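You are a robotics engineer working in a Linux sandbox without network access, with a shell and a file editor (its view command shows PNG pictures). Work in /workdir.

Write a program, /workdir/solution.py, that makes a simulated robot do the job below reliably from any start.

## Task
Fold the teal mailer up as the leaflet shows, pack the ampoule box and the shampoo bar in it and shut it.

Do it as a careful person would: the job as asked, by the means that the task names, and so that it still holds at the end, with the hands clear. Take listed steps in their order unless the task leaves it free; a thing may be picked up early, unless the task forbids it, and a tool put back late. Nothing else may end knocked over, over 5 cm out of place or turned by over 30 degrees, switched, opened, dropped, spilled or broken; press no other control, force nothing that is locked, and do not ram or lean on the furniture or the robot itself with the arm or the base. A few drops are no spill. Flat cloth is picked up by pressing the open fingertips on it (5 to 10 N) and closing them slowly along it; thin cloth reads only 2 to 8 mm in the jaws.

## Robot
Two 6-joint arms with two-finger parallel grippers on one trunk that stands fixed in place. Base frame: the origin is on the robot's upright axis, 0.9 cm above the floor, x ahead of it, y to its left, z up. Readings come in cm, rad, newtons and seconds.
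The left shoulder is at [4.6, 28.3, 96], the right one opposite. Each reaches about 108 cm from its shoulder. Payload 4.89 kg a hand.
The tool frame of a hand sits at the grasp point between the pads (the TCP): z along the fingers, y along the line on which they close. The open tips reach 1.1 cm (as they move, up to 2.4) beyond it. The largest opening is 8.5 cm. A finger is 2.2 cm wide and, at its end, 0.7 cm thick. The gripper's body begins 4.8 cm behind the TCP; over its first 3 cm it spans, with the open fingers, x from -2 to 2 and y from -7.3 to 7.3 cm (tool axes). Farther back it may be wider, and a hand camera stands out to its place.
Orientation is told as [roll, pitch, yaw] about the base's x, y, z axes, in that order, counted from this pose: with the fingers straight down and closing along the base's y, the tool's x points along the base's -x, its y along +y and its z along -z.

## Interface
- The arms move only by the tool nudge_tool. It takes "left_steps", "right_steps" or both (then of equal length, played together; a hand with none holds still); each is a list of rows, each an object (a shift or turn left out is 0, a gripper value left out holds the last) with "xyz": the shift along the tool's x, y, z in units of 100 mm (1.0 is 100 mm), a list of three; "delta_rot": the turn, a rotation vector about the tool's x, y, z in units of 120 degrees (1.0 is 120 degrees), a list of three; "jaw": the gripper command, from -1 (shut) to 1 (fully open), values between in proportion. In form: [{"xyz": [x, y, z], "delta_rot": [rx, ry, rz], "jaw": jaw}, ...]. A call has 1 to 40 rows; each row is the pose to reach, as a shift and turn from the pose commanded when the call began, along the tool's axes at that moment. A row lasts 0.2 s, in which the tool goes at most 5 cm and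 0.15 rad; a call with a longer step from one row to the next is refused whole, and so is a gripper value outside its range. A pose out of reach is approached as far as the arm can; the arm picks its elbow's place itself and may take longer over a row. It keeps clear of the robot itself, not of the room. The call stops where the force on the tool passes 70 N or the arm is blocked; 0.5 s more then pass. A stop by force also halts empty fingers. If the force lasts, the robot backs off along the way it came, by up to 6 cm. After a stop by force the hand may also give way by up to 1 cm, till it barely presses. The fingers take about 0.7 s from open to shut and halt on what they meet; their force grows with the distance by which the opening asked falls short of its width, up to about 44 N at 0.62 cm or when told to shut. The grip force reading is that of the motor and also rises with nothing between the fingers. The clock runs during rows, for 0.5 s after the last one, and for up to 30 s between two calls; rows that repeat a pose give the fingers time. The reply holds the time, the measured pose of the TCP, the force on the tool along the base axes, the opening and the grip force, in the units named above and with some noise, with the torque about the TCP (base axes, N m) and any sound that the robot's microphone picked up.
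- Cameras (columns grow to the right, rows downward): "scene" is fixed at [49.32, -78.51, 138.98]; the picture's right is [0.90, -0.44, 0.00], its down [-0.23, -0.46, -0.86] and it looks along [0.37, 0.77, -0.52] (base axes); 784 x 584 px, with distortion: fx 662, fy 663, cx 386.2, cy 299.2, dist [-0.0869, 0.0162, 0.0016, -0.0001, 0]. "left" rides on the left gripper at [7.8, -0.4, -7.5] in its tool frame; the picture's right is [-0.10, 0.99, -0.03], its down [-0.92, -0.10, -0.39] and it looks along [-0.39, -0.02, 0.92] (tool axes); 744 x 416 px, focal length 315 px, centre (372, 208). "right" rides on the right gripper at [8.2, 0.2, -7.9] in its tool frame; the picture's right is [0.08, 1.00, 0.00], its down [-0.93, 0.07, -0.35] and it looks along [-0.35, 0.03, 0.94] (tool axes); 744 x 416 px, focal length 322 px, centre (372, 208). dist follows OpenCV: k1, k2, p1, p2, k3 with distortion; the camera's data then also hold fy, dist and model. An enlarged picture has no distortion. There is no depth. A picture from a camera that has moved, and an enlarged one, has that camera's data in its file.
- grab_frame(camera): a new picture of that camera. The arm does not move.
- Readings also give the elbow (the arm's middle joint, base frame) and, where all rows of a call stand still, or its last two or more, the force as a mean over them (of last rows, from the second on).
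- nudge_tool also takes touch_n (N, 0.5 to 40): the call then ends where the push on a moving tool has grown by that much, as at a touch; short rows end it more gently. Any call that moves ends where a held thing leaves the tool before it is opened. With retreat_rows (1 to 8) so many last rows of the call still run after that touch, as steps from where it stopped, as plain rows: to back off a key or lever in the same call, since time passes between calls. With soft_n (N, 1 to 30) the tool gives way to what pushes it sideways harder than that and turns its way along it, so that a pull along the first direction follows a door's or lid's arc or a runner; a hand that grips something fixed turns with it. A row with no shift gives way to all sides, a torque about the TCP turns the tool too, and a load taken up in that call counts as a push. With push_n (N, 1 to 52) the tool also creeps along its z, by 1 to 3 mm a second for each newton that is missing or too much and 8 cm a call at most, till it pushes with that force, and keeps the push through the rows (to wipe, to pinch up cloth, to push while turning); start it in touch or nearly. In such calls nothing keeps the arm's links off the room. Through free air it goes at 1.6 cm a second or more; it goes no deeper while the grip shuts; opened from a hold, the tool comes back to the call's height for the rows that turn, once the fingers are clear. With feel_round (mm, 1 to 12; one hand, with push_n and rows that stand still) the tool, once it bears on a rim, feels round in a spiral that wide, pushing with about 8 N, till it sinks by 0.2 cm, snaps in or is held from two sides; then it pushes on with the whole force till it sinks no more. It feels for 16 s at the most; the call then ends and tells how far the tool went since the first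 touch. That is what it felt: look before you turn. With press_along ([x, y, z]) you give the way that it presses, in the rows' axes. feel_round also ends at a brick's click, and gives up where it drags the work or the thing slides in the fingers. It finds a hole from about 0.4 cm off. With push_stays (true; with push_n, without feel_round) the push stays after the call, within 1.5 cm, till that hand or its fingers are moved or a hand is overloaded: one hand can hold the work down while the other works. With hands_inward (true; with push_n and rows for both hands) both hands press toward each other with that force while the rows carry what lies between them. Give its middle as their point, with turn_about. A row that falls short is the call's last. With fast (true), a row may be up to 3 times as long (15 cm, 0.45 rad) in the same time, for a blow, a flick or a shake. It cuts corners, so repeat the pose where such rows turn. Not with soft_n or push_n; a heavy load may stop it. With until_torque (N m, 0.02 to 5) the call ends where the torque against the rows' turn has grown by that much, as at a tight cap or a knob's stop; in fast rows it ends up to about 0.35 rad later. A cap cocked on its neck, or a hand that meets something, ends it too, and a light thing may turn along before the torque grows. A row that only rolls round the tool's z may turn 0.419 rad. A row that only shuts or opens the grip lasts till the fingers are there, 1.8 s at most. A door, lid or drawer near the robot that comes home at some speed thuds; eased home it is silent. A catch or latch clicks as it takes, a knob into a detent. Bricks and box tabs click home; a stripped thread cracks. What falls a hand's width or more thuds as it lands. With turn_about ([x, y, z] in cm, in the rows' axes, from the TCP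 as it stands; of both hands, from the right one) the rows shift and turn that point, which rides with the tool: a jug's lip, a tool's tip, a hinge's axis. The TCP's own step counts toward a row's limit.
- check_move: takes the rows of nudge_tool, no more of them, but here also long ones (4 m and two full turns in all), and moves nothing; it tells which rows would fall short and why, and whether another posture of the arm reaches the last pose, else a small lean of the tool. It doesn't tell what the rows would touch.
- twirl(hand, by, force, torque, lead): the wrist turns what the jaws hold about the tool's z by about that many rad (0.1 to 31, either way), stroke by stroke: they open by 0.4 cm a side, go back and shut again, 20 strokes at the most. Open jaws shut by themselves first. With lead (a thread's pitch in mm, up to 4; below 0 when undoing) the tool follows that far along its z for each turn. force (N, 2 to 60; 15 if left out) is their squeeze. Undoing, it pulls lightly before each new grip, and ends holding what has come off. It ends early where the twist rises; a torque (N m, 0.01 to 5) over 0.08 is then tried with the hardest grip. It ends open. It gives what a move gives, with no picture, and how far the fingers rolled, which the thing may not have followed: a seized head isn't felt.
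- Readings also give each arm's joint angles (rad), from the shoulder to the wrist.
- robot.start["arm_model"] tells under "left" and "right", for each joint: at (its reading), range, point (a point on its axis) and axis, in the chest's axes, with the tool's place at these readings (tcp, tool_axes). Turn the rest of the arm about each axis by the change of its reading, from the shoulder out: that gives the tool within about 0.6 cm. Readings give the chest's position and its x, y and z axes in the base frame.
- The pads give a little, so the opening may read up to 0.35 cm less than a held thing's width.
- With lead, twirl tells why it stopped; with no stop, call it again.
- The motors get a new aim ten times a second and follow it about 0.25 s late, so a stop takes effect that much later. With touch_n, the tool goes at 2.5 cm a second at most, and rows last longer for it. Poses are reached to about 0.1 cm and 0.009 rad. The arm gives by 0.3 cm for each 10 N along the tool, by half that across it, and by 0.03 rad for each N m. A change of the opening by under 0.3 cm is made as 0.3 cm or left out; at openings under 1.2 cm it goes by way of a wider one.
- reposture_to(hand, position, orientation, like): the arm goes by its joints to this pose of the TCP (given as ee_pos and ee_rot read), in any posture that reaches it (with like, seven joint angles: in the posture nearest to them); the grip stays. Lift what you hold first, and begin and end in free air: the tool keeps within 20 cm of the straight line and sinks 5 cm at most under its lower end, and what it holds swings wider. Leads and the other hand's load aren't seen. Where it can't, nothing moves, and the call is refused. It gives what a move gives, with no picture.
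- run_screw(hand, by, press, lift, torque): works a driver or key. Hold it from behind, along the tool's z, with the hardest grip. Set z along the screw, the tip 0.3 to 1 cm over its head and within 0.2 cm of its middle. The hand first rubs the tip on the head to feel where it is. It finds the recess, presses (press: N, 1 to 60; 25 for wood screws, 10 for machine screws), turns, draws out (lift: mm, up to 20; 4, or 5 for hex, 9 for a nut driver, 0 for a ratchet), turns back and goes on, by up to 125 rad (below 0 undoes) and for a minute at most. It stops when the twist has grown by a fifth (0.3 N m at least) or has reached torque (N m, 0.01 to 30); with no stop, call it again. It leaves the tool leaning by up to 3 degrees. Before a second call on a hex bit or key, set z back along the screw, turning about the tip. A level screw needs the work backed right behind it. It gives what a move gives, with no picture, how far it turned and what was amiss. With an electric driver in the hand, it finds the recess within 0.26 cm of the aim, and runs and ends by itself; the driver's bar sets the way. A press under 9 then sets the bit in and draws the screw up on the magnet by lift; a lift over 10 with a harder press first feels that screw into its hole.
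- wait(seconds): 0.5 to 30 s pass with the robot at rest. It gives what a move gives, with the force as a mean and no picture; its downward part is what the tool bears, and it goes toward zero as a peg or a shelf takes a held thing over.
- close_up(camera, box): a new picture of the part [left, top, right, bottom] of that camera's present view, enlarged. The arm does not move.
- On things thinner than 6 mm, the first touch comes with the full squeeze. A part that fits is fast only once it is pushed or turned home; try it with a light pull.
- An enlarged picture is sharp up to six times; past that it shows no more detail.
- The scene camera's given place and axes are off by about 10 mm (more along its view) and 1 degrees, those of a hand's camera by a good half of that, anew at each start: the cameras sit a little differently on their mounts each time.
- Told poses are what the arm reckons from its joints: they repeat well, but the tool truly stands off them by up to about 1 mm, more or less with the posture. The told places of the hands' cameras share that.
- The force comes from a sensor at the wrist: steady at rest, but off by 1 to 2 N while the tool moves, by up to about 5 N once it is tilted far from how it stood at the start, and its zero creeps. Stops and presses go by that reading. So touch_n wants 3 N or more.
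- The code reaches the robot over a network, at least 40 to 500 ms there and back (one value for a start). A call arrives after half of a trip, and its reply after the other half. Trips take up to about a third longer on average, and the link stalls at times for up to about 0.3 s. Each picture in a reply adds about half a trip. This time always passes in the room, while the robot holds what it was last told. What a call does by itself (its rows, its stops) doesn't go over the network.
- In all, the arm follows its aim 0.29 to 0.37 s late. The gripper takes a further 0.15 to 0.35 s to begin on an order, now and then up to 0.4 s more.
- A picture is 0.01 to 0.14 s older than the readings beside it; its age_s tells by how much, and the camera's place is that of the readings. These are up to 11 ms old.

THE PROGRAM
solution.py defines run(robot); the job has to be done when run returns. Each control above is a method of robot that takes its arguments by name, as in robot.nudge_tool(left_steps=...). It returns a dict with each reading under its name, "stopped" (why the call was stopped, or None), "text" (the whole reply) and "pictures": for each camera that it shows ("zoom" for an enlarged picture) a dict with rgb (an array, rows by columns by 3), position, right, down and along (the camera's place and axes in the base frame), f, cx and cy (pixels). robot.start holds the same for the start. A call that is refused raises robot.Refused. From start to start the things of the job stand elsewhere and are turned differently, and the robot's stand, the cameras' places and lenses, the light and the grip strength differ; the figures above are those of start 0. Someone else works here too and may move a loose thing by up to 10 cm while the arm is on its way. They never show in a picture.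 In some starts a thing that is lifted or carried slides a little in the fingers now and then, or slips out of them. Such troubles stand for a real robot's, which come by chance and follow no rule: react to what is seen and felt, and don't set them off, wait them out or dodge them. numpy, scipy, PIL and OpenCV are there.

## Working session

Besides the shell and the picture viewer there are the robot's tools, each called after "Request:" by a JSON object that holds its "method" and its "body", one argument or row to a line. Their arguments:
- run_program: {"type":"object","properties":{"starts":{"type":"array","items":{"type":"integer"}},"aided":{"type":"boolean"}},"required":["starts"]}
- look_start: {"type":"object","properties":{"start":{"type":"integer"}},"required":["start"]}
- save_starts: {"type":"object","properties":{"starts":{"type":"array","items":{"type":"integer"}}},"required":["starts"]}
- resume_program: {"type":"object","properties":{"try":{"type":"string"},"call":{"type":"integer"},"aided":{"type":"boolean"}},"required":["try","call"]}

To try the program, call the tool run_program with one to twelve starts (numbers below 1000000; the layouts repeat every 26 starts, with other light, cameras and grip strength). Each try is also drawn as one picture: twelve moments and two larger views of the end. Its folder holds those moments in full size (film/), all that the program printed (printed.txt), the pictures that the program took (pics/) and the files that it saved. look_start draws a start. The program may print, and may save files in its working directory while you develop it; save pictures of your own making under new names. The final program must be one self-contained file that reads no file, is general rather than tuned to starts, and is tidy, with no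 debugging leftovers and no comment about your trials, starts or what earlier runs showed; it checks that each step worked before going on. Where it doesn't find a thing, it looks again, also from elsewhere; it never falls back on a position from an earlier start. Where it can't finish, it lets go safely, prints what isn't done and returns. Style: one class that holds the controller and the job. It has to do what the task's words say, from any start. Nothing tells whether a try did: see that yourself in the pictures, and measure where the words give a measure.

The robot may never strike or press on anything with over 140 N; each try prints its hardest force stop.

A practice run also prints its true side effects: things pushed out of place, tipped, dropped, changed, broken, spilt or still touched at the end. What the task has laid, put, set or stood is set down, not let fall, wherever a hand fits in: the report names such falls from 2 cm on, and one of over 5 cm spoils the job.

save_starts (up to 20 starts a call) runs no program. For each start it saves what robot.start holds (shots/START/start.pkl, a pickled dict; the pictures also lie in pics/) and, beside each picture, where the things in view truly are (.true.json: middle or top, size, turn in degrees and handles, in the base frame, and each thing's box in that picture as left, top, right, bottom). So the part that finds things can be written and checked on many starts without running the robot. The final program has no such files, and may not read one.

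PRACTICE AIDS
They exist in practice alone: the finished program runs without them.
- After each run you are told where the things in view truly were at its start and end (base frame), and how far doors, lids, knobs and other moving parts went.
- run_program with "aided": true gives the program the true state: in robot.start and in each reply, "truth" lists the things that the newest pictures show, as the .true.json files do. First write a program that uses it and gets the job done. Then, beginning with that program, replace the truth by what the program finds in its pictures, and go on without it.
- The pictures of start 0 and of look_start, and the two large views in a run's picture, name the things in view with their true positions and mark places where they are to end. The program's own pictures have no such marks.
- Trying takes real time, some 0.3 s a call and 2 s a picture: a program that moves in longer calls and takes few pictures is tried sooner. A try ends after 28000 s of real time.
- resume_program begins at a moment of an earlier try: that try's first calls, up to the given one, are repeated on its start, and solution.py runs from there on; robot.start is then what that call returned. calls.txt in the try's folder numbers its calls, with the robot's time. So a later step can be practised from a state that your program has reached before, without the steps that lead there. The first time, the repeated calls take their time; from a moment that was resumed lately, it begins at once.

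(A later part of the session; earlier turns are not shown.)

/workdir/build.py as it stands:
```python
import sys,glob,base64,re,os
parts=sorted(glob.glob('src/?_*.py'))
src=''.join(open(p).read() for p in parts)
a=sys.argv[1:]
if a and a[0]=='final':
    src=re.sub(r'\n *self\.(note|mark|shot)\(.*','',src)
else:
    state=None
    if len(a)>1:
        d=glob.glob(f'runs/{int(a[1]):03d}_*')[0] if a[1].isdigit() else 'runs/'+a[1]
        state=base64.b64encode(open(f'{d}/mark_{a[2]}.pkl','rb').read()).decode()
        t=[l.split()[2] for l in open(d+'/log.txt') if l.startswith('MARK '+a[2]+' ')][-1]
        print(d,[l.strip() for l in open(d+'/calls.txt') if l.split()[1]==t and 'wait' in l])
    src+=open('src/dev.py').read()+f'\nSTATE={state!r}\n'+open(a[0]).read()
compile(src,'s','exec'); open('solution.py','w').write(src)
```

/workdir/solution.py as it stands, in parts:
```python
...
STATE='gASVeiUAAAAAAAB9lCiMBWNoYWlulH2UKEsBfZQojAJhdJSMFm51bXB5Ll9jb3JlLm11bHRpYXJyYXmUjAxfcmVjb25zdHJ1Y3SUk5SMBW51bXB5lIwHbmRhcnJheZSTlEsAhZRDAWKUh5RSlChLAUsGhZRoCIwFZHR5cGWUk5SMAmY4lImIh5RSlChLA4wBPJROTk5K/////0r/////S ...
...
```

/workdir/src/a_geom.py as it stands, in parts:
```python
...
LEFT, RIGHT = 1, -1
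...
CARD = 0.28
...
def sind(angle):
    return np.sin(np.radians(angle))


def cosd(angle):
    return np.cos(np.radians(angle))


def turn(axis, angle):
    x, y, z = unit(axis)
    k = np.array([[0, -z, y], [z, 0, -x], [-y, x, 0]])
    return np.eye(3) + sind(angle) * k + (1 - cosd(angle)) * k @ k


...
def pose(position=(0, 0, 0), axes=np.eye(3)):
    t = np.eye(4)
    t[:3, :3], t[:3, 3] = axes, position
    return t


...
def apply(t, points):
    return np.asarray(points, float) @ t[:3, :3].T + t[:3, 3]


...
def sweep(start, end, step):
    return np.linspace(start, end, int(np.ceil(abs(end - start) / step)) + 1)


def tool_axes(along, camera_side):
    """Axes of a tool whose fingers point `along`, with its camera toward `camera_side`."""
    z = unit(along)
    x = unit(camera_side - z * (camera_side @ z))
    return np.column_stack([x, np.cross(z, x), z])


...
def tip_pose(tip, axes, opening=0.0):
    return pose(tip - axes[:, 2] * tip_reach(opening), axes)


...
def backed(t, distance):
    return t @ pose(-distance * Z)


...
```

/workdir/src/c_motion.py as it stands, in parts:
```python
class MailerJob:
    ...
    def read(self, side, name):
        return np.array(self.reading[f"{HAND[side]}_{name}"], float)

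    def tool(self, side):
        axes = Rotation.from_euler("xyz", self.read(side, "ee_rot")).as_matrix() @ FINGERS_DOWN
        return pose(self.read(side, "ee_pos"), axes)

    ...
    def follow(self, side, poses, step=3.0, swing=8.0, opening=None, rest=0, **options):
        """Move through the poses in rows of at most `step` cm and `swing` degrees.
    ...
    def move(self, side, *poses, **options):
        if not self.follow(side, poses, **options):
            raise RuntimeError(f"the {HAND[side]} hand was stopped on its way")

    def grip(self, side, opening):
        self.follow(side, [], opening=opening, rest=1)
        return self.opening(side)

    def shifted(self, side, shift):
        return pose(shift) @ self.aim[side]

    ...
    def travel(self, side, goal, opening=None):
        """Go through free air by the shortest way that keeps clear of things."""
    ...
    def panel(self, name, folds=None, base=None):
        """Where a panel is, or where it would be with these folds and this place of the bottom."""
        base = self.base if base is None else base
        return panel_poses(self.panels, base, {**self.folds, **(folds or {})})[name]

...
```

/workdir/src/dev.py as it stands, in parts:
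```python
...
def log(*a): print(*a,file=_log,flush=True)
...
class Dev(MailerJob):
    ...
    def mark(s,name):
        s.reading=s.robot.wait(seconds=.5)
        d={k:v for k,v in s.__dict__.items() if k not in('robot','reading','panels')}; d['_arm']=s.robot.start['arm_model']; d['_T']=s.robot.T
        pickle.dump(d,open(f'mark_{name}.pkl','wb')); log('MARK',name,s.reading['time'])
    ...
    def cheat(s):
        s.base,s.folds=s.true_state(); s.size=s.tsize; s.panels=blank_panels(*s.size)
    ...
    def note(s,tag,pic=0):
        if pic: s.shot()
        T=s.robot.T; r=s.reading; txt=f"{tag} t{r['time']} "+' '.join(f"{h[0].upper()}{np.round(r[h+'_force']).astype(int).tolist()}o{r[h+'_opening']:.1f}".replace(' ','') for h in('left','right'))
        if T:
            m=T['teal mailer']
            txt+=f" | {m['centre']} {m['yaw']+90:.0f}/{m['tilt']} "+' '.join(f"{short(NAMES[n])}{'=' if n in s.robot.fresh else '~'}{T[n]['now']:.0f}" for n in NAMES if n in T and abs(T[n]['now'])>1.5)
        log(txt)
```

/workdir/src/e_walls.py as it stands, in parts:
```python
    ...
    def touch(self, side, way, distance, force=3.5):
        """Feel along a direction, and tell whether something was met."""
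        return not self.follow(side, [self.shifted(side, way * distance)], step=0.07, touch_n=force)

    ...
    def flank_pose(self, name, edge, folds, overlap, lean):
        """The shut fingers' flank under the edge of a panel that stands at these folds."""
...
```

Request:
{"method": "resume_program", "body": {
  "try": "030_start4",
  "call": 175,
  "aided": true
}}

```text
start 4: the program ran to its end; ended at 429 s after 14 calls; force stops 0; side effects: order box is still touched; order box left inner is still touched; picture: runs/031_start4/film.png
truly, at the start (base frame, cm): teal mailer middle [74.2, 13.7, 78.0], turned -92.0 degrees; ampoule box middle [93.2, -12.1, 79.6], turned -48.0 degrees; teal mailer inside top [74.6, 13.6, 78.1], turned -92.0 degrees; shampoo bar middle [78.0, -14.4, 79.6], turned -22.0 degrees; teal mailer left front ear middle [66.1, 25.2, 78.0], turned to -0.0 degrees (shut 90.0, open 0.0); teal mailer left wall top middle [74.9, 29.8, 78.0], turned to 0.0 degrees (shut 90.0, open 0.0); teal mailer left inner wall middle [75.1, 33.4, 78.0], turned to 0.0 degrees (shut 90.0, open 0.0); teal mailer left outer wall middle [74.7, 26.1, 78.0], turned to -0.0 degrees (shut 90.0, open 0.0); teal mailer front wall middle [65.5, 14.0, 78.0], turned to 0.0 degrees (shut 90.0, open 0.0); teal mailer left back ear middle [83.3, 24.5, 78.0], turned to 0.0 degrees (shut 90.0, open 0.0); teal mailer back wall middle [82.9, 13.3, 78.0], turned to -0.0 degrees (shut 90.0, open 0.0); teal mailer left lid wing middle [91.9, 23.3, 78.0], turned to 0.0 degrees (shut 90.0, open 0.0); teal mailer right front ear middle [65.1, 2.8, 78.0], turned to -0.0 degrees (shut 90.0, open 0.0); teal mailer right outer wall middle [73.7, 1.2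, 78.0], turned to -0.0 degrees (shut 90.0, open 0.0); teal mailer lid middle [91.5, 12.9, 78.0], turned to -0.0 degrees (shut 90.0, open 0.0); teal mailer right back ear middle [82.3, 2.1, 78.0], turned to 0.0 degrees (shut 90.0, open 0.0)
truly, at the end (base frame, cm): teal mailer middle [66.1, 15.4, 78.0], turned -85.0 degrees; ampoule box middle [93.2, -12.1, 79.6], turned -48.0 degrees; shampoo bar middle [78.0, -14.4, 79.6], turned -22.0 degrees; teal mailer left inner wall middle [65.4, 22.9, 81.6], turned to 73.6 degrees (shut 90.0, open 0.0); teal mailer right front ear middle [63.8, 6.4, 81.3], turned to 91.5 degrees (shut 90.0, open 0.0); teal mailer right back ear middle [70.3, 7.1, 81.4], turned to 92.6 degrees (shut 90.0, open 0.0); teal mailer right outer wall middle [67.3, 3.0, 78.0], turned to 0.0 degrees (shut 90.0, open 0.0); teal mailer front wall middle [60.6, 14.9, 81.3], turned to 86.4 degrees (shut 90.0, open 0.0); teal mailer back wall middle [71.8, 16.0, 81.3], turned to 84.9 degrees (shut 90.0, open 0.0); teal mailer right wall top middle [67.7, -0.6, 78.0], turned to 0.9 degrees (shut 90.0, open 0.0); teal mailer lid middle [72.5, 16.0, 89.9], turned to 1.3 degrees (shut 90.0, open 0.0); teal mailer left lid wing middle [71.5, 26.4, 89.8], turned to 0.0 degrees (shut 90.0, open 0.0); teal mailer right lid wing middle [73.4, 5.6, 89.8], turned to 1.4 degrees (shut 90.0, open 0.0); teal mailer right inner wall middle [68.0, -4.2, 78.0], turned to -0.0 degrees (shut 90.0, open 0.0); teal mailer tuck flap middle [73.0, 16.1, 98.0], turned to 0.0 degrees (shut 90.0, open 0.0); kit board middle [87.0, -16.7, 78.2], turned -65.0 degrees
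truly, parts that move: teal mailer left front ear turns from 90 (shut) to 0 (open) degrees: -0 at the start, -0 to -0 on the way, -0 at the end; teal mailer left wall top turns from 90 (shut) to 0 (open) degrees: 0 at the start, 0 to 0 on the way, 0 at the end; teal mailer left inner wall turns from 90 (shut) to 0 (open) degrees: 0 at the start, 0 to 76.4 on the way, 73.6 at the end; teal mailer left outer wall turns from 90 (shut) to 0 (open) degrees: -0 at the start, -0 to -0 on the way, -0 at the end; teal mailer front wall turns from 90 (shut) to 0 (open) degrees: 0 at the start, 0 to 86.4 on the way, 86.4 at the end; teal mailer left back ear turns from 90 (shut) to 0 (open) degrees: 0 at the start, 0 to 0 on the way, 0 at the end; teal mailer back wall turns from 90 (shut) to 0 (open) degrees: -0 at the start, -0 to 84.9 on the way, 84.9 at the end; teal mailer left lid wing turns from 90 (shut) to 0 (open) degrees: 0 at the start, 0 to 0 on the way, 0 at the end
```

```bash
cd /workdir && ./lg | sed 's/Rfe.9. Rbe.9.//'
```

```text
runs/031_start4
[18.2 10.8  6.7]
at [97.  60.  25.   2.9  5. ] t404.5 L[0,1,2]o0.0 R[-6,-3,35]o0.0 | [66.1, 15.1, 78.0] 5/0 front=86 back=84 Lfe~93 Lbe~92 Lo~74 Lt~54 Li=18 
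at [95.  85.  35.   2.9  0. ] t406.7 L[0,-2,3]o0.0 R[-6,-3,34]o0.0 | [66.1, 15.1, 78.0] 5/0 front=86 back=84 Lfe~93 Lbe~92 Lo~74 Lt~54 Li=20 
at [91.  90.  50.   3.6 -3. ] t408.8 L[0,-1,3]o0.0 R[-6,-3,35]o0.0 | [66.1, 15.1, 78.0] 5/0 front=86 back=84 Lfe~93 Lbe~92 Lo~74 Lt~54 Li=41 
at [90.  85.  65.   4.8 -8. ] t411.0 L[2,-2,1]o0.0 R[-6,-3,34]o0.0 | [66.1, 15.1, 78.0] 5/0 front=86 back=84 Lfe~93 Lbe~92 Lo~74 Lt~54 Li=53 
at [ 90.   75.   85.    4.8 -11. ] t413.2 L[-1,-1,1]o0.0 R[-5,-3,34]o0.0 | [66.1, 15.2, 78.0] 5/0 front=86 back=85 Lfe~93 Lbe~92 Lo~74 Lt~54 Li=62 
at [ 90.   66.  104.    4.8 -12. ] t415.4 L[2,-10,2]o0.0 R[-5,-3,35]o0.0 | [66.1, 15.2, 78.0] 5/0 front=86 back=85 Lfe~93 Lbe~92 Lo~74 Lt~54 Li=68 
at [ 90.   64.  112.    4.8 -12. ] t417.5 L[2,-16,3]o0.0 R[-4,1,34]o0.0 | [66.1, 15.3, 78.0] 5/0 front=86 back=85 Lfe~93 Lbe~92 Lo~74 Lt~54 Li=69 
at [ 90.   64.  117.    4.8 -12. ] t419.7 L[2,-20,8]o0.0 R[-3,3,33]o0.0 | [66.1, 15.4, 78.0] 5/0 front=86 back=85 Lfe~93 Lbe~92 Lo~74 Lt~54 Li=73 
at [ 90.   80.  101.    4.8 -12. ] t421.9 L[0,-17,13]o0.0 R[-4,4,34]o0.0 | [66.1, 15.4, 78.0] 5/0 front=86 back=85 Lfe~93 Lbe~92 Lo~74 Lt~54 Li=75 
at [ 90.  90.  91.   5. -12.] t424.0 L[-1,-18,17]o0.0 R[-3,4,34]o0.0 | [66.1, 15.4, 78.0] 5/0 front=86 back=85 Lfe~93 Lbe~92 Lo~74 Lt~54 Li=75 
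at [ 90.   90.   91.    5.4 -12. ] t426.2 L[1,-18,19]o0.0 R[-4,4,34]o0.0 | [66.1, 15.4, 78.0] 5/0 front=86 back=85 Lfe~93 Lbe~92 Lo~74 Lt~54 Li=76 
MARK pushed 427.3
back t428.2 L[0,3,1]o0.0 R[-6,2,35]o0.0 | [66.1, 15.4, 78.0] 5/0 front=86 back=85 Lfe~93 Lbe~92 Lo~74 Lt~54 Li=74 
MARK curl 429.3
```

```bash
cd /workdir
cp x4.py old/x4_fingerpush.py
cat > x4.py <<'E'
def run(robot):
    j=Dev(robot,STATE); Dev.locate=Dev.cheat; j.tsize[2]=6.7; j.cheat(); L,W,H=j.size; log(j.size)
    s=LEFT; out=s*j.base[:3,1]
    j.move(-s,backed(j.aim[-s],12),pose(-8*out)@backed(j.aim[-s],12)); j.note('holder off')
    j.move(s,j.shifted(s,-1.*out+Z),j.shifted(s,-2*out+9*Z)); j.note('free'); j.cheat()
    def at(y,z=.9): return j.base@tip_pose(np.array([-.5,s*(L/2-y),z]),tool_axes(-Z+.1*X,-X))
    j.travel(s,pose(7*Z)@at(2.2),opening=6); j.note('above'); j.mark('above')
    j.move(s,at(2.2),step=1.5); j.note('down')
    j.move(s,at(1.5),opening=3.8,step=.15); j.note('near')
    j.move(s,at(.34),opening=0,step=.15,rest=4); j.note('pinch %s'%j.read(s,'grasp_force')); j.robot.grab_frame(camera='left')
    j.reading=j.robot.wait(seconds=3); j.note('wait')
    j.grip(s,4); j.note('open'); j.move(s,j.shifted(s,8*Z)); j.note('up'); j.robot.grab_frame(camera='left')
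    j.mark('click')
E
python3 build.py x4.py 30 curl
```

```text
runs/030_start4 ['189 427.1 s wait']
```

Request:
{"method": "resume_program", "body": {
  "try": "030_start4",
  "call": 189,
  "aided": true
}}

```text
start 4: the program ran to its end; ended at 460 s after 15 calls; force stops 0; side effects: order box hangs over the edge; picture: runs/032_start4/film.png
truly, at the start (base frame, cm): teal mailer middle [74.2, 13.7, 78.0], turned -92.0 degrees; ampoule box middle [93.2, -12.1, 79.6], turned -48.0 degrees; teal mailer inside top [74.6, 13.6, 78.1], turned -92.0 degrees; shampoo bar middle [78.0, -14.4, 79.6], turned -22.0 degrees; teal mailer left front ear middle [66.1, 25.2, 78.0], turned to -0.0 degrees (shut 90.0, open 0.0); teal mailer left wall top middle [74.9, 29.8, 78.0], turned to 0.0 degrees (shut 90.0, open 0.0); teal mailer left inner wall middle [75.1, 33.4, 78.0], turned to 0.0 degrees (shut 90.0, open 0.0); teal mailer left outer wall middle [74.7, 26.1, 78.0], turned to -0.0 degrees (shut 90.0, open 0.0); teal mailer front wall middle [65.5, 14.0, 78.0], turned to 0.0 degrees (shut 90.0, open 0.0); teal mailer left back ear middle [83.3, 24.5, 78.0], turned to 0.0 degrees (shut 90.0, open 0.0); teal mailer back wall middle [82.9, 13.3, 78.0], turned to -0.0 degrees (shut 90.0, open 0.0); teal mailer left lid wing middle [91.9, 23.3, 78.0], turned to 0.0 degrees (shut 90.0, open 0.0); teal mailer right front ear middle [65.1, 2.8, 78.0], turned to -0.0 degrees (shut 90.0, open 0.0); teal mailer right outer wall middle [73.7, 1.2, 78.0], turned to -0.0 degrees (shut 90.0, open 0.0); teal mailer lid middle [91.5, 12.9, 78.0], turned to -0.0 degrees (shut 90.0, open 0.0); teal mailer right back ear middle [82.3, 2.1, 78.0], turned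 to 0.0 degrees (shut 90.0, open 0.0)
truly, at the end (base frame, cm): teal mailer middle [65.2, 14.8, 78.0], turned -88.0 degrees; ampoule box middle [93.2, -12.1, 79.6], turned -48.0 degrees; teal mailer inside top [65.6, 14.9, 78.1], turned -88.0 degrees; shampoo bar middle [78.0, -14.4, 79.6], turned -22.0 degrees; teal mailer left inner wall middle [64.8, 27.2, 85.4], turned to 37.0 degrees (shut 90.0, open 0.0); teal mailer left wall top middle [64.7, 29.1, 82.5], turned to 51.4 degrees (shut 90.0, open 0.0); teal mailer right lid wing middle [72.5, 4.6, 89.8], turned to 1.3 degrees (shut 90.0, open 0.0); teal mailer left lid wing middle [71.8, 25.5, 89.7], turned to 0.0 degrees (shut 90.0, open 0.0); teal mailer left front ear middle [61.4, 24.1, 81.4], turned to 76.9 degrees (shut 90.0, open 0.0); teal mailer left back ear middle [68.4, 24.3, 81.5], turned to 75.8 degrees (shut 90.0, open 0.0); teal mailer left outer wall middle [64.8, 26.6, 80.1], turned to 38.9 degrees (shut 90.0, open 0.0); teal mailer right back ear middle [69.0, 6.1, 81.5], turned to 88.3 degrees (shut 90.0, open 0.0); teal mailer right front ear middle [62.1, 5.7, 81.4], turned to 83.8 degrees (shut 90.0, open 0.0); teal mailer right wall top middle [65.8, -1.3, 78.0], turned to 0.6 degrees (shut 90.0, open 0.0); teal mailer right outer wall middle [65.7, 2.4, 78.0], turned to 0.0 degrees (shut 90.0, open 0.0); teal mailer right inner wall middle [65.9, -4.9, 78.0], turned to -0.1 degrees (shut 90.0, open 0.0)
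truly, parts that move: teal mailer left front ear turns from 90 (shut) to 0 (open) degrees: -0 at the start, -0 to 92.7 on the way, 76.9 at the end; teal mailer left wall top turns from 90 (shut) to 0 (open) degrees: 0 at the start, 0 to 96.4 on the way, 51.4 at the end; teal mailer left inner wall turns from 90 (shut) to 0 (open) degrees: 0 at the start, 0 to 71.1 on the way, 37 at the end; teal mailer left outer wall turns from 90 (shut) to 0 (open) degrees: -0 at the start, -0 to 89.1 on the way, 38.9 at the end; teal mailer front wall turns from 90 (shut) to 0 (open) degrees: 0 at the start, 0 to 86.5 on the way, 84.5 at the end; teal mailer left back ear turns from 90 (shut) to 0 (open) degrees: 0 at the start, 0 to 92.2 on the way, 75.8 at the end; teal mailer back wall turns from 90 (shut) to 0 (open) degrees: -0 at the start, -0 to 85.4 on the way, 84.7 at the end; teal mailer left lid wing turns from 90 (shut) to 0 (open) degrees: 0 at the start, 0 to 0 on the way, 0 at the end
```

```bash
cd /workdir && ./lg | sed 's/Rfe.9. Rbe.9.//'; ./hm 2 744 2
```

```text
runs/032_start4
[18.2 10.8  6.7]
holder off t429.2 L[0,-1,0]o0.0 R[0,1,0]o0.0 | [65.7, 18.3, 78.0] 3/0 front=86 back=84 Lfe=89 Lbe=88 Lo=51 Lt=56 Li=40 Rfe=84 Rbe=88
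free t431.7 L[0,0,-1]o0.0 R[0,1,0]o0.0 | [65.7, 18.3, 78.0] 3/0 front=86 back=84 Lfe=89 Lbe=88 Lo~51 Lt~56 Li=40 Rfe=84 Rbe=88
above t438.6 L[0,0,-1]o6.0 R[0,0,0]o0.0 | [65.7, 18.3, 78.0] 3/0 front=86 back=84 Lfe=89 Lbe=88 Lo=51 Lt=56 Li=40 Rfe=84 Rbe~88
MARK above 439.7
down t441.4 L[1,2,10]o7.1 R[1,1,0]o0.0 | [64.4, 14.9, 78.0] -3/0 front=86 back=84 Lfe=90 Lbe=84 Lo=41 Lt=80 Li=39 Rfe=84 Rbe=88
near t443.2 L[3,2,7]o7.0 R[0,1,0]o0.0 | [64.4, 14.9, 78.8] -3/5 front=86 back~84 Lfe=90 Lbe=79 Lo=39 Lt=79 Li=40 Rfe=84 Rbe=88
pinch 7.1 t446.4 L[-2,2,5]o6.2 R[0,0,0]o0.0 | [64.8, 14.9, 80.7] 0/18 front=85 back~84 Lfe=79 Lbe=79 Lo=37 Lt=75 Li=45 Rfe=84 Rbe=88
wait t450.1 L[-1,1,4]o6.2 R[0,1,1]o0.0 | [64.8, 14.9, 80.7] 0/17 front=85 back=85 Lfe=79 Lbe~79 Lo=37 Lt=75 Li=45 Rfe=84 Rbe=88
open t456.7 L[-1,1,3]o6.1 R[0,1,0]o0.0 | [64.9, 14.8, 80.6] 1/17 front=84 back=85 Lfe=78 Lbe~79 Lo=36 Lt=75 Li=45 Rfe=84 Rbe=88
  NOTE 458.0 ['stopped in row 3 (left hand): the held thing left the tool; the commanded pose is now the measured one']
up t459.0 L[0,0,0]o4.0 R[0,0,0]o0.0 | [65.2, 14.8, 78.0] 2/0 front~84 back~85 Lfe=77 Lbe~79 Lo=39 Lt=51 Li=37 Rfe=84 Rbe=88
MARK click 460.2
```

View /workdir/view/m.png

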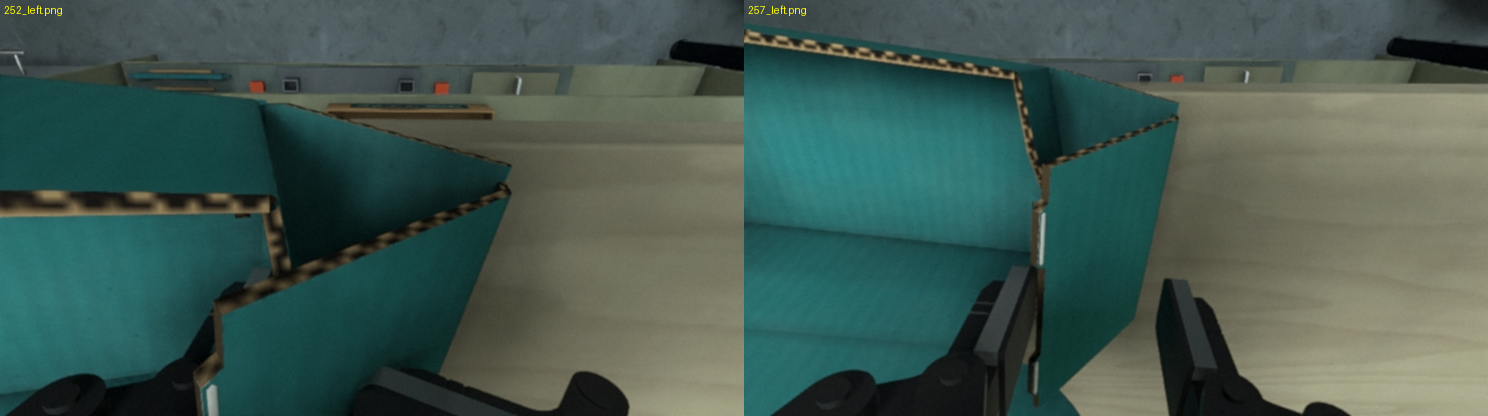

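```bash
cd /workdir && cat > x4.py <<'E'
def run(robot):
    j=Dev(robot,STATE); Dev.locate=Dev.cheat; j.tsize[2]=6.7; j.cheat(); L,W,H=j.size; log(j.size)
    s=LEFT
    inner,outer,top=('inner',s),('outer',s),('top',s)
    e=np.array([-.4,s*(L/2+2*H+.38),0]); out=s*j.base[:3,1]
    P=dict(push_n=12,press_along=[-1,0,0])
    j.move(s,j.shifted(s,-out*.3),step=.3); j.follow(s,[],rest=4,**P); R=H
    j.follow(s,[j.shifted(s,R*(sind(x)*Z+(cosd(x)-1)*out)) for x in sweep(0,58,3)],**P); j.note('lifted')
    key=np.array([(2,60,.4,10),(12,58,1.4,25),(35,52,2,25),(60,48,2.4,22),(92,45,2.6,15)])
    at=lambda k:j.flank_pose(inner,e,{outer:k[0],top:k[1]/2,inner:k[1]/2},k[2],k[3])
    path=[at(a+(b-a)*u) for a,b in zip(key,key[1:]) for u in np.linspace(0,1,4)]
    j.move(s,*path,step=1.5,rest=8); j.note('raised')
    j.move(s,*path[:7:-1],pose(3*out+Z)@path[7]); j.note('let')
    def at(k):
        f={outer:k[0],top:k[1],inner:k[2]}
        pi=apply(j.panel(inner,f,np.eye(4)),(-.5,s*(L/2+H+.68+k[3]),-CARD/2))
        po=apply(j.panel(outer,f,np.eye(4)),(-.5,s*(L/2+H-k[4]),-CARD/2))
        o=np.linalg.norm(pi-po); lean=min(50,np.degrees(np.arctan2((pi-po)[2],s*(po-pi)[1])))
        axes=turn(X,-s*lean)@tool_axes(-Z+.1*X,-X)
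        return j.base@tip_pose(pi+s*axes[:,1]*o/2,axes,o),o
    key=np.array([(25,15,10,4,2),(50,30,20,3.8,2),(75,50,25,3.6,2),(91,62,28,3.2,2.2),(91,80,40,3,2.8),(90,85,65,4.6,4.4),(90,85,72,H-1.1,H-1.3)])
    t,o=at(key[0]); j.travel(s,t,opening=o); j.note('ready'); j.mark('ready')
    for a,b in zip(key,key[1:]):
        for u in (.5,1):
            t,o=at(a+(b-a)*u); j.move(s,t,opening=o,step=.8,rest=1)
        j.note('at %s %.1f'%(b,o))
    j.robot.grab_frame(camera='left'); j.mark('near')
    t,o=at((90,90,90,H-.9,H-.9))
    j.move(s,t,opening=0,step=.3,rest=5); j.note('pinch %s'%j.read(s,'grasp_force')); j.robot.grab_frame(camera='left')
    j.reading=j.robot.wait(seconds=3); j.note('wait')
    j.mark('pinched')
E
python3 build.py x4.py 29 edge
```

```text
runs/029_start4 ['166 384.1 s wait']
```

Request:
{"method": "resume_program", "body": {
  "try": "029_start4",
  "call": 166,
  "aided": true
}}

```text
start 4: the program ran to its end; ended at 439 s after 27 calls; force stops 0; side effects: order box is still touched; order box left side is still touched; order box left inner is still touched; picture: runs/033_start4/film.png
truly, at the start (base frame, cm): teal mailer middle [74.2, 13.7, 78.0], turned -92.0 degrees; ampoule box middle [93.2, -12.1, 79.6], turned -48.0 degrees; teal mailer inside top [74.6, 13.6, 78.1], turned -92.0 degrees; shampoo bar middle [78.0, -14.4, 79.6], turned -22.0 degrees; teal mailer left front ear middle [66.1, 25.2, 78.0], turned to -0.0 degrees (shut 90.0, open 0.0); teal mailer left wall top middle [74.9, 29.8, 78.0], turned to 0.0 degrees (shut 90.0, open 0.0); teal mailer left inner wall middle [75.1, 33.4, 78.0], turned to 0.0 degrees (shut 90.0, open 0.0); teal mailer left outer wall middle [74.7, 26.1,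 78.0], turned to -0.0 degrees (shut 90.0, open 0.0); teal mailer front wall middle [65.5, 14.0, 78.0], turned to 0.0 degrees (shut 90.0, open 0.0); teal mailer left back ear middle [83.3, 24.5, 78.0], turned to 0.0 degrees (shut 90.0, open 0.0); teal mailer back wall middle [82.9, 13.3, 78.0], turned to -0.0 degrees (shut 90.0, open 0.0); teal mailer left lid wing middle [91.9, 23.3, 78.0], turned to 0.0 degrees (shut 90.0, open 0.0); teal mailer right front ear middle [65.1, 2.8, 78.0], turned to -0.0 degrees (shut 90.0, open 0.0); teal mailer right outer wall middle [73.7, 1.2, 78.0], turned to -0.0 degrees (shut 90.0, open 0.0); teal mailer lid middle [91.5, 12.9, 78.0], turned to -0.0 degrees (shut 90.0, open 0.0); teal mailer right back ear middle [82.3, 2.1, 78.0], turned to 0.0 degrees (shut 90.0, open 0.0)
truly, at the end (base frame, cm): teal mailer middle [66.2, 15.2, 78.0], turned -85.0 degrees; ampoule box middle [93.2, -12.1, 79.6], turned -48.0 degrees; teal mailer inside top [66.5, 15.2, 78.1], turned -85.0 degrees; shampoo bar middle [78.0, -14.4, 79.6], turned -22.0 degrees; teal mailer left inner wall middle [65.4, 22.7, 81.5], turned to 70.3 degrees (shut 90.0, open 0.0); teal mailer left outer wall middle [65.3, 24.3, 81.3], turned to 89.1 degrees (shut 90.0, open 0.0); teal mailer left front ear middle [62.1, 23.7, 81.3], turned to 89.4 degrees (shut 90.0, open 0.0); teal mailer left wall top middle [65.3, 24.0, 84.6], turned to 93.0 degrees (shut 90.0, open 0.0); teal mailer right front ear middle [63.7, 6.2, 81.3], turned to 91.6 degrees (shut 90.0, open 0.0); teal mailer right back ear middle [70.2, 6.8, 81.3], turned to 92.6 degrees (shut 90.0, open 0.0); teal mailer right outer wall middle [67.3, 2.7, 78.0], turned to 0.0 degrees (shut 90.0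, open 0.0); teal mailer front wall middle [60.5, 14.7, 81.3], turned to 86.2 degrees (shut 90.0, open 0.0); teal mailer back wall middle [71.8, 15.7, 81.3], turned to 85.5 degrees (shut 90.0, open 0.0); teal mailer left lid wing middle [71.4, 26.2, 89.8], turned to 0.0 degrees (shut 90.0, open 0.0); teal mailer right wall top middle [67.6, -0.9, 78.0], turned to 0.9 degrees (shut 90.0, open 0.0); teal mailer right lid wing middle [73.2, 5.3, 89.8], turned to 1.4 degrees (shut 90.0, open 0.0)
truly, parts that move: teal mailer left front ear turns from 90 (shut) to 0 (open) degrees: -0 at the start, -0 to 92.8 on the way, 89.4 at the end; teal mailer left wall top turns from 90 (shut) to 0 (open) degrees: 0 at the start, 0 to 95.8 on the way, 93 at the end; teal mailer left inner wall turns from 90 (shut) to 0 (open) degrees: 0 at the start, 0 to 70.3 on the way, 70.3 at the end; teal mailer left outer wall turns from 90 (shut) to 0 (open) degrees: -0 at the start, -0 to 90.5 on the way, 89.1 at the end; teal mailer front wall turns from 90 (shut) to 0 (open) degrees: 0 at the start, 0 to 86.4 on the way, 86.2 at the end; teal mailer left back ear turns from 90 (shut) to 0 (open) degrees: 0 at the start, 0 to 0 on the way, 0 at the end; teal mailer back wall turns from 90 (shut) to 0 (open) degrees: -0 at the start, -0 to 85.5 on the way, 85.5 at the end; teal mailer left lid wing turns from 90 (shut) to 0 (open) degrees: 0 at the start, 0 to 0 on the way, 0 at the end
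```

```bash
cd /workdir && ./lg | sed 's/Rfe.9. Rbe.9.//'; ./hm 2 744 2
```

```text
runs/033_start4
[18.2 10.8  6.7]
lifted t391.8 L[1,3,0]o0.0 R[-7,-4,35]o0.0 | [66.1, 15.1, 78.0] 5/0 front=86 back=84 Lfe~93 Lbe~92 Li=23 
raised t398.2 L[1,1,0]o0.0 R[-6,-4,35]o0.0 | [66.1, 15.1, 78.0] 5/0 front=86 back=84 Lfe~93 Lbe~92 Li=21 
let t401.0 L[0,0,-1]o0.0 R[-6,-4,35]o0.0 | [66.1, 15.1, 78.0] 5/0 front=86 back=84 Lfe~93 Lbe~92 Li=9 
ready t406.7 L[1,1,-1]o6.6 R[-6,-4,35]o0.0 | [66.1, 15.1, 78.0] 5/0 front=86 back=84 Lfe~93 Lbe~92 Li=9 
MARK ready 407.8
at [50.  30.  20.   3.8  2. ] 6.1 t411.7 L[1,1,0]o6.0 R[-6,-3,35]o0.0 | [66.1, 15.1, 78.0] 5/0 front=86 back=84 Lfe~93 Lbe~92 Li=9 
at [75.  50.  25.   3.6  2. ] 5.4 t415.4 L[0,2,0]o5.5 R[-5,-3,35]o0.0 | [66.1, 15.2, 78.0] 5/0 front=86 back=84 Lfe~93 Lbe~92 Li=14 
at [91.  62.  28.   3.2  2.2] 4.8 t418.2 L[0,3,0]o4.8 R[-5,-3,34]o0.0 | [66.1, 15.2, 78.0] 5/0 front=86 back=84 Lfe~93 Lbe~92 Li=20 
  NOTE 422.2 ['stopped in row 2 (left hand): the held thing left the tool; the commanded pose is now the measured one']
at [91.  80.  40.   3.   2.8] 3.8 t423.2 L[-1,2,3]o3.9 R[-5,-3,34]o0.0 | [66.1, 15.2, 78.0] 5/0 front=86 back=84 Lfe~93 Lbe~92 Li=22 
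  NOTE 427.3 ['stopped in row 3 (left hand): the held thing left the tool; the commanded pose is now the measured one']
at [90.  85.  65.   4.6  4.4] 3.3 t428.3 L[2,4,3]o3.2 R[-4,-2,35]o0.0 | [66.1, 15.2, 78.0] 5/0 front=86 back=85 Lfe~93 Lbe~92 Li=54 
at [90.  85.  72.   5.6  5.4] 3.2 t430.6 L[1,3,3]o3.2 R[-5,-2,34]o0.0 | [66.1, 15.2, 78.0] 5/0 front=86 back=85 Lfe~93 Lbe~92 Li=59 
MARK near 431.9
pinch 21.4 t434.4 L[-1,-13,14]o2.5 R[-4,-2,34]o0.0 | [66.1, 15.2, 78.0] 5/0 front=86 back=86 Lfe=89 Lbe~92 Lo=89 Lt=96 Li=67 
wait t438.1 L[-1,-12,14]o2.4 R[-4,-2,33]o0.0 | [66.1, 15.2, 78.0] 5/0 front=86 back=86 Lfe=89 Lbe~92 Lo=89 Lt=94 Li=69 
MARK pinched 439.2
```

```bash
cd /workdir && cp x4.py x4w.py; cat > x5.py <<'E'
def run(robot):
    j=Dev(robot,STATE); Dev.locate=Dev.cheat; j.cheat(); L,W,H=j.size; log(j.size)
    s=LEFT
    def at(y,z,lean):
        axes=turn(X,-s*lean)@tool_axes(-Z+.1*X,-X)
        return j.base@tip_pose(np.array([-.5,s*(L/2-y),z]),axes,1)
    def nt(t): j.note('%s g%s m%s'%(t,j.read(s,'grasp_force'),j.read(s,'moment')))
    j.robot.grab_frame(camera='left')
    j.move(s,at(1.15,1.0,0),opening=2.2,step=.3,rest=3); nt('a')
    j.move(s,at(1.1,1.15,3),opening=0,step=.3,rest=5); nt('b')
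    for k in ((1,1.3,7),(.85,1.35,11),(.7,1.4,14),(.5,1.4,10),(.34,1.2,4),(.34,1.,0),(.34,.6,0)):
        j.move(s,at(*k),opening=0,step=.15,swing=2,rest=2); nt(str(k))
    j.mark('pinched')
    j.grip(s,1.8); nt('open')
E
python3 build.py x5.py 33 near
```

```text
runs/033_start4 ['189 431.9 s wait']
```

Request:
{"method": "resume_program", "body": {
  "try": "033_start4",
  "call": 189,
  "aided": true
}}

```text
start 4: the program ran to its end; ended at 451 s after 12 calls; force stops 0; side effects: order box is still touched; picture: runs/034_start4/film.png
truly, at the start (base frame, cm): teal mailer middle [74.2, 13.7, 78.0], turned -92.0 degrees; ampoule box middle [93.2, -12.1, 79.6], turned -48.0 degrees; teal mailer inside top [74.6, 13.6, 78.1], turned -92.0 degrees; shampoo bar middle [78.0, -14.4, 79.6], turned -22.0 degrees; teal mailer left front ear middle [66.1, 25.2, 78.0], turned to -0.0 degrees (shut 90.0, open 0.0); teal mailer left wall top middle [74.9, 29.8, 78.0], turned to 0.0 degrees (shut 90.0, open 0.0); teal mailer left inner wall middle [75.1, 33.4, 78.0], turned to 0.0 degrees (shut 90.0, open 0.0); teal mailer left outer wall middle [74.7, 26.1, 78.0], turned to -0.0 degrees (shut 90.0, open 0.0); teal mailer front wall middle [65.5, 14.0, 78.0], turned to 0.0 degrees (shut 90.0, open 0.0); teal mailer left back ear middle [83.3, 24.5, 78.0], turned to 0.0 degrees (shut 90.0, open 0.0); teal mailer back wall middle [82.9, 13.3, 78.0], turned to -0.0 degrees (shut 90.0, open 0.0); teal mailer left lid wing middle [91.9, 23.3, 78.0], turned to 0.0 degrees (shut 90.0, open 0.0); teal mailer right front ear middle [65.1, 2.8, 78.0], turned to -0.0 degrees (shut 90.0, open 0.0); teal mailer right outer wall middle [73.7, 1.2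, 78.0], turned to -0.0 degrees (shut 90.0, open 0.0); teal mailer lid middle [91.5, 12.9, 78.0], turned to -0.0 degrees (shut 90.0, open 0.0); teal mailer right back ear middle [82.3, 2.1, 78.0], turned to 0.0 degrees (shut 90.0, open 0.0)
truly, at the end (base frame, cm): teal mailer middle [66.2, 15.2, 78.0], turned -85.0 degrees; ampoule box middle [93.2, -12.1, 79.6], turned -48.0 degrees; teal mailer inside top [66.6, 15.2, 78.1], turned -85.0 degrees; shampoo bar middle [78.0, -14.4, 79.6], turned -22.0 degrees; teal mailer left inner wall middle [65.4, 23.6, 81.5], turned to 102.9 degrees (shut 90.0, open 0.0); teal mailer left outer wall middle [65.3, 24.3, 81.3], turned to 89.7 degrees (shut 90.0, open 0.0); teal mailer left front ear middle [62.1, 23.6, 81.3], turned to 89.5 degrees (shut 90.0, open 0.0); teal mailer left wall top middle [65.3, 23.9, 84.7], turned to 76.3 degrees (shut 90.0, open 0.0); teal mailer right front ear middle [63.8, 6.2, 81.3], turned to 91.6 degrees (shut 90.0, open 0.0); teal mailer right back ear middle [70.3, 6.8, 81.4], turned to 92.6 degrees (shut 90.0, open 0.0); teal mailer right outer wall middle [67.3, 2.7, 78.0], turned to 0.0 degrees (shut 90.0, open 0.0); teal mailer front wall middle [60.6, 14.6, 81.3], turned to 86.2 degrees (shut 90.0, open 0.0); teal mailer back wall middle [71.9, 15.7, 81.3], turned to 83.9 degrees (shut 90.0, open 0.0); teal mailer right wall top middle [67.7, -0.9, 78.0], turned to 0.9 degrees (shut 90.0, open 0.0); teal mailer left lid wing middle [71.7, 26.2, 89.8], turned to 0.0 degrees (shut 90.0, open 0.0); teal mailer right lid wing middle [73.6, 5.4, 89.8], turned to 1.4 degrees (shut 90.0, open 0.0)
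truly, parts that move: teal mailer left front ear turns from 90 (shut) to 0 (open) degrees: -0 at the start, -0 to 92.8 on the way, 89.5 at the end; teal mailer left wall top turns from 90 (shut) to 0 (open) degrees: 0 at the start, 0 to 95.8 on the way, 76.3 at the end; teal mailer left inner wall turns from 90 (shut) to 0 (open) degrees: 0 at the start, 0 to 108.5 on the way, 102.9 at the end; teal mailer left outer wall turns from 90 (shut) to 0 (open) degrees: -0 at the start, -0 to 90.5 on the way, 89.7 at the end; teal mailer front wall turns from 90 (shut) to 0 (open) degrees: 0 at the start, 0 to 86.4 on the way, 86.2 at the end; teal mailer left back ear turns from 90 (shut) to 0 (open) degrees: 0 at the start, 0 to 0 on the way, 0 at the end; teal mailer back wall turns from 90 (shut) to 0 (open) degrees: -0 at the start, -0 to 85.5 on the way, 83.9 at the end; teal mailer left lid wing turns from 90 (shut) to 0 (open) degrees: 0 at the start, 0 to 0 on the way, 0 at the end
```

```bash
cd /workdir && ./lg | sed 's/Rfe.9. Rbe.9.//'
```

```text
runs/034_start4
[18.2 10.8  6.7]
a g13.8 m[-0.22  0.16  0.03] t433.8 L[-4,4,9]o2.7 R[-4,-2,34]o0.0 | [66.1, 15.2, 78.0] 5/0 front=86 back=86 Lfe=93 Lbe~92 Lo=90 Lt=96 Li=65 
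b g21.8 m[-0.15 -0.11  0.  ] t435.7 L[-1,8,7]o2.2 R[-4,-3,34]o0.0 | [66.1, 15.2, 78.0] 5/0 front=86 back=85 Lfe=89 Lbe~92 Lo=89 Lt=86 Li=81 
(1, 1.3, 7) g19.4 m[ 0.06  0.1  -0.07] t437.5 L[-1,10,5]o1.8 R[-4,-3,34]o0.0 | [66.2, 15.2, 78.0] 5/0 front=86 back=84 Lfe=89 Lbe~92 Lo=89 Lt=76 Li=95 
(0.85, 1.35, 11) g16.8 m[ 0.68  0.23 -0.1 ] t439.3 L[0,4,4]o1.6 R[-4,-3,34]o0.0 | [66.2, 15.1, 78.0] 5/0 front=86 back=84 Lfe=89 Lbe~92 Lo=89 Lt=72 Li=102 
(0.7, 1.4, 14) g20.8 m[1.06 0.25 0.01] t440.8 L[1,-4,4]o1.8 R[-4,-2,34]o0.0 | [66.2, 15.2, 78.0] 5/0 front=86 back=84 Lfe=89 Lbe~92 Lo=90 Lt=71 Li=104 
(0.5, 1.4, 10) g16.2 m[ 0.34  0.   -0.04] t442.6 L[0,-2,4]o1.6 R[-4,-2,34]o0.0 | [66.2, 15.2, 78.0] 5/0 front=86 back=84 Lfe=89 Lbe~92 Lo=90 Lt=71 Li=104 
(0.34, 1.2, 4) g22.0 m[0.43 0.3  0.04] t445.0 L[-1,-2,7]o1.1 R[-4,-2,34]o0.0 | [66.2, 15.2, 78.0] 5/0 front=86 back=84 Lfe=90 Lbe~92 Lo=90 Lt=70 Li=108 
(0.34, 1.0, 0) g17.6 m[0.1  0.1  0.01] t446.6 L[-4,2,10]o0.9 R[-3,-2,34]o0.0 | [66.2, 15.2, 78.0] 5/0 front=86 back=84 Lfe=90 Lbe~92 Lo=90 Lt=72 Li=108 
(0.34, 0.6, 0) g18.2 m[0.11 0.19 0.  ] t448.4 L[-5,2,19]o0.9 R[-3,-2,33]o0.0 | [66.2, 15.2, 78.0] 5/0 front=86 back=84 Lfe=90 Lbe~92 Lo=90 Lt=74 Li=107 
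MARK pinched 449.4
open g0.1 m[ 0.01 -0.05  0.  ] t451.4 L[0,0,0]o1.8 R[-4,-3,34]o0.0 | [66.2, 15.2, 78.0] 5/0 front=86 back=84 Lfe=90 Lbe~92 Lo=90 Lt=76 Li=103 
```

```bash
cd /workdir && cp x5.py x5p.py; cat > x5.py <<'E'
def run(robot):
    j=Dev(robot,STATE); Dev.locate=Dev.cheat; j.cheat(); L,W,H=j.size; log(j.size)
    s=LEFT
    def nt(t): j.note('%s z%.2f'%(t,j.tool(s)[2,3]-j.base[2,3]))
    axes=j.base[:3,:3]@tool_axes(-Z+.05*X,-X)
    g=pose(apply(j.base,(-1,s*(L/2-.34),H+.8))+4.8*axes[:,2],axes)
    j.move(s,j.shifted(s,.5*Z),opening=8.5,rest=5); j.move(s,g,step=.5); nt('over')
    j.touch(s,-Z,1.2,5); nt('touch')
    for f in (15,25,35):
        j.move(s,j.shifted(s,-.25*Z),step=.1); nt('p%d'%f)
    log(j.reading['text'], [k for k in j.reading])
    j.move(s,j.shifted(s,7*Z)); nt('up'); j.robot.grab_frame(camera='left')
    j.mark('click')
E
python3 build.py x5.py 34 pinched
```

```text
runs/034_start4 ['200 449.4 s wait']
```

Request:
{"method": "resume_program", "body": {
  "try": "034_start4",
  "call": 200,
  "aided": true
}}

```text
start 4: the program ran to its end; ended at 463 s after 9 calls; force stops 0; side effects: order box is still touched; picture: runs/035_start4/film.png
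truly, at the start (base frame, cm): teal mailer middle [74.2, 13.7, 78.0], turned -92.0 degrees; ampoule box middle [93.2, -12.1, 79.6], turned -48.0 degrees; teal mailer inside top [74.6, 13.6, 78.1], turned -92.0 degrees; shampoo bar middle [78.0, -14.4, 79.6], turned -22.0 degrees; teal mailer left front ear middle [66.1, 25.2, 78.0], turned to -0.0 degrees (shut 90.0, open 0.0); teal mailer left wall top middle [74.9, 29.8, 78.0], turned to 0.0 degrees (shut 90.0, open 0.0); teal mailer left inner wall middle [75.1, 33.4, 78.0], turned to 0.0 degrees (shut 90.0, open 0.0); teal mailer left outer wall middle [74.7, 26.1, 78.0], turned to -0.0 degrees (shut 90.0, open 0.0); teal mailer front wall middle [65.5, 14.0, 78.0], turned to 0.0 degrees (shut 90.0, open 0.0); teal mailer left back ear middle [83.3, 24.5, 78.0], turned to 0.0 degrees (shut 90.0, open 0.0); teal mailer back wall middle [82.9, 13.3, 78.0], turned to -0.0 degrees (shut 90.0, open 0.0); teal mailer left lid wing middle [91.9, 23.3, 78.0], turned to 0.0 degrees (shut 90.0, open 0.0); teal mailer right front ear middle [65.1, 2.8, 78.0], turned to -0.0 degrees (shut 90.0, open 0.0); teal mailer right outer wall middle [73.7, 1.2, 78.0], turned to -0.0 degrees (shut 90.0, open 0.0); teal mailer lid middle [91.5, 12.9, 78.0], turned to -0.0 degrees (shut 90.0, open 0.0); teal mailer right back ear middle [82.3, 2.1, 78.0], turned to 0.0 degrees (shut 90.0, open 0.0)
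truly, at the end (base frame, cm): teal mailer middle [66.2, 15.2, 78.0], turned -85.0 degrees; ampoule box middle [93.2, -12.1, 79.6], turned -48.0 degrees; teal mailer inside top [66.6, 15.2, 78.1], turned -85.0 degrees; shampoo bar middle [78.0, -14.4, 79.6], turned -22.0 degrees; teal mailer left wall top middle [65.3, 24.0, 84.7], turned to 84.9 degrees (shut 90.0, open 0.0); teal mailer right front ear middle [63.9, 6.2, 81.2], turned to 91.6 degrees (shut 90.0, open 0.0); teal mailer right back ear middle [70.1, 6.8, 81.3], turned to 92.6 degrees (shut 90.0, open 0.0); teal mailer left inner wall middle [65.4, 23.6, 81.4], turned to 95.0 degrees (shut 90.0, open 0.0); teal mailer left outer wall middle [65.3, 24.3, 81.3], turned to 89.6 degrees (shut 90.0, open 0.0); teal mailer left front ear middle [62.2, 23.7, 81.2], turned to 89.5 degrees (shut 90.0, open 0.0); teal mailer right outer wall middle [67.3, 2.7, 78.0], turned to 0.0 degrees (shut 90.0, open 0.0); teal mailer front wall middle [60.7, 14.6, 81.3], turned to 88.0 degrees (shut 90.0, open 0.0); teal mailer back wall middle [71.7, 15.7, 81.3], turned to 88.0 degrees (shut 90.0, open 0.0); teal mailer right wall top middle [67.7, -0.9, 78.0], turned to 0.9 degrees (shut 90.0, open 0.0); teal mailer lid middle [71.9, 15.7, 89.9], turned to 1.1 degrees (shut 90.0, open 0.0); teal mailer right lid wing middle [72.8, 5.3, 89.8], turned to 1.4 degrees (shut 90.0, open 0.0)
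truly, parts that move: teal mailer left front ear turns from 90 (shut) to 0 (open) degrees: -0 at the start, -0 to 92.8 on the way, 89.5 at the end; teal mailer left wall top turns from 90 (shut) to 0 (open) degrees: 0 at the start, 0 to 95.8 on the way, 84.9 at the end; teal mailer left inner wall turns from 90 (shut) to 0 (open) degrees: 0 at the start, 0 to 108.5 on the way, 95 at the end; teal mailer left outer wall turns from 90 (shut) to 0 (open) degrees: -0 at the start, -0 to 90.5 on the way, 89.6 at the end; teal mailer front wall turns from 90 (shut) to 0 (open) degrees: 0 at the start, 0 to 88 on the way, 88 at the end; teal mailer left back ear turns from 90 (shut) to 0 (open) degrees: 0 at the start, 0 to 0 on the way, 0 at the end; teal mailer back wall turns from 90 (shut) to 0 (open) degrees: -0 at the start, -0 to 88 on the way, 88 at the end; teal mailer left lid wing turns from 90 (shut) to 0 (open) degrees: 0 at the start, 0 to 0 on the way, 0 at the end
```

```bash
cd /workdir && cat runs/035*/log.txt | sed 's/Rfe.9. Rbe.9.//'; ./hm 1 744 1
```

```text
[18.2 10.8  6.7]
over z2.74 t452.6 L[0,0,0]o8.5 R[-4,-2,34]o0.0 | [66.2, 15.2, 78.0] 5/0 front=86 back=84 Lfe=90 Lbe~92 Lo=90 Lt=77 Li=102 
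  NOTE 456.3 ['heard: click, click']
touch z2.07 t456.3 L[2,0,2]o8.5 R[-4,-3,34]o0.0 | [66.2, 15.2, 78.0] 5/0 front=88 back=88 Lfe=90 Lbe~92 Lo=90 Lt=80 Li=99 
p15 z2.04 t457.7 L[2,0,6]o8.5 R[-4,-2,34]o0.0 | [66.2, 15.2, 78.0] 5/0 front=88 back=88 Lfe=90 Lbe~92 Lo=90 Lt=80 Li=99 
p25 z2.02 t459.1 L[0,0,11]o8.5 R[-3,-2,33]o0.0 | [66.2, 15.2, 78.0] 5/0 front=88 back=88 Lfe=90 Lbe~92 Lo=90 Lt=80 Li=99 
p35 z1.97 t460.4 L[-2,-1,15]o8.5 R[-3,-2,33]o0.0 | [66.2, 15.2, 78.0] 5/0 front=88 back=88 Lfe=90 Lbe~92 Lo=90 Lt=85 Li=95 
time: 460.4
left_ee_pos: [64.62, 23.81, 79.97]
left_ee_rot: [-0.002, -0.049, 0.092]
left_force: [-1.6, -0.8, 15.3]
left_moment: [0.03, 0.16, 0.0]
left_opening: 8.53
left_grasp_force: 0.1
left_joint angles: [0.082, 0.548, 0.0, 1.843, 2.44, 1.578, 0.175]
left_elbow: [28.0, 39.49, 132.3]
right_ee_pos: [66.19, 9.29, 80.51]
right_ee_rot: [-0.011, -0.138, 1.655]
right_force: [-3.2, -1.9, 33.4]
right_still pressing with: 35
right_moment: [-0.33, -0.03, 0.0]
right_opening: 0.0
right_grasp_force: 15.4
right_joint angles: [0.497, 0.859, 0.0, 1.246, 2.169, 1.449, -1.154]
right_elbow: [33.99, -26.01, 123.71]
left joints allow a turn about the tool's z of: [3.142, -2.793]
chest position: [-0.08, -0.03, 96.0]
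chest axes: [[1.0, 0.0, 0.0012], [0.0, 1.0, 0.0003], [-0.0012, -0.0003, 1.0]] ['stopped', 'text', 'time', 'left_ee_pos', 'left_ee_rot', 'left_force', 'left_moment', 'left_opening', 'left_grasp_force', 'left_joint angles', 'left_elbow', 'right_ee_pos', 'right_ee_rot', 'right_force', 'right_still pressing with', 'right_moment', 'right_opening', 'right_grasp_force', 'right_joint angles', 'right_elbow', "left joints allow a turn about the tool's z of", 'chest position', 'chest axes', 'truth', 'pictures']
up z8.33 t461.8 L[0,0,-1]o8.5 R[-4,-2,35]o0.0 | [66.2, 15.2, 78.0] 5/0 front=88 back=88 Lfe=90 Lbe~92 Lo=90 Lt=85 Li=95 
MARK click 463.0
```

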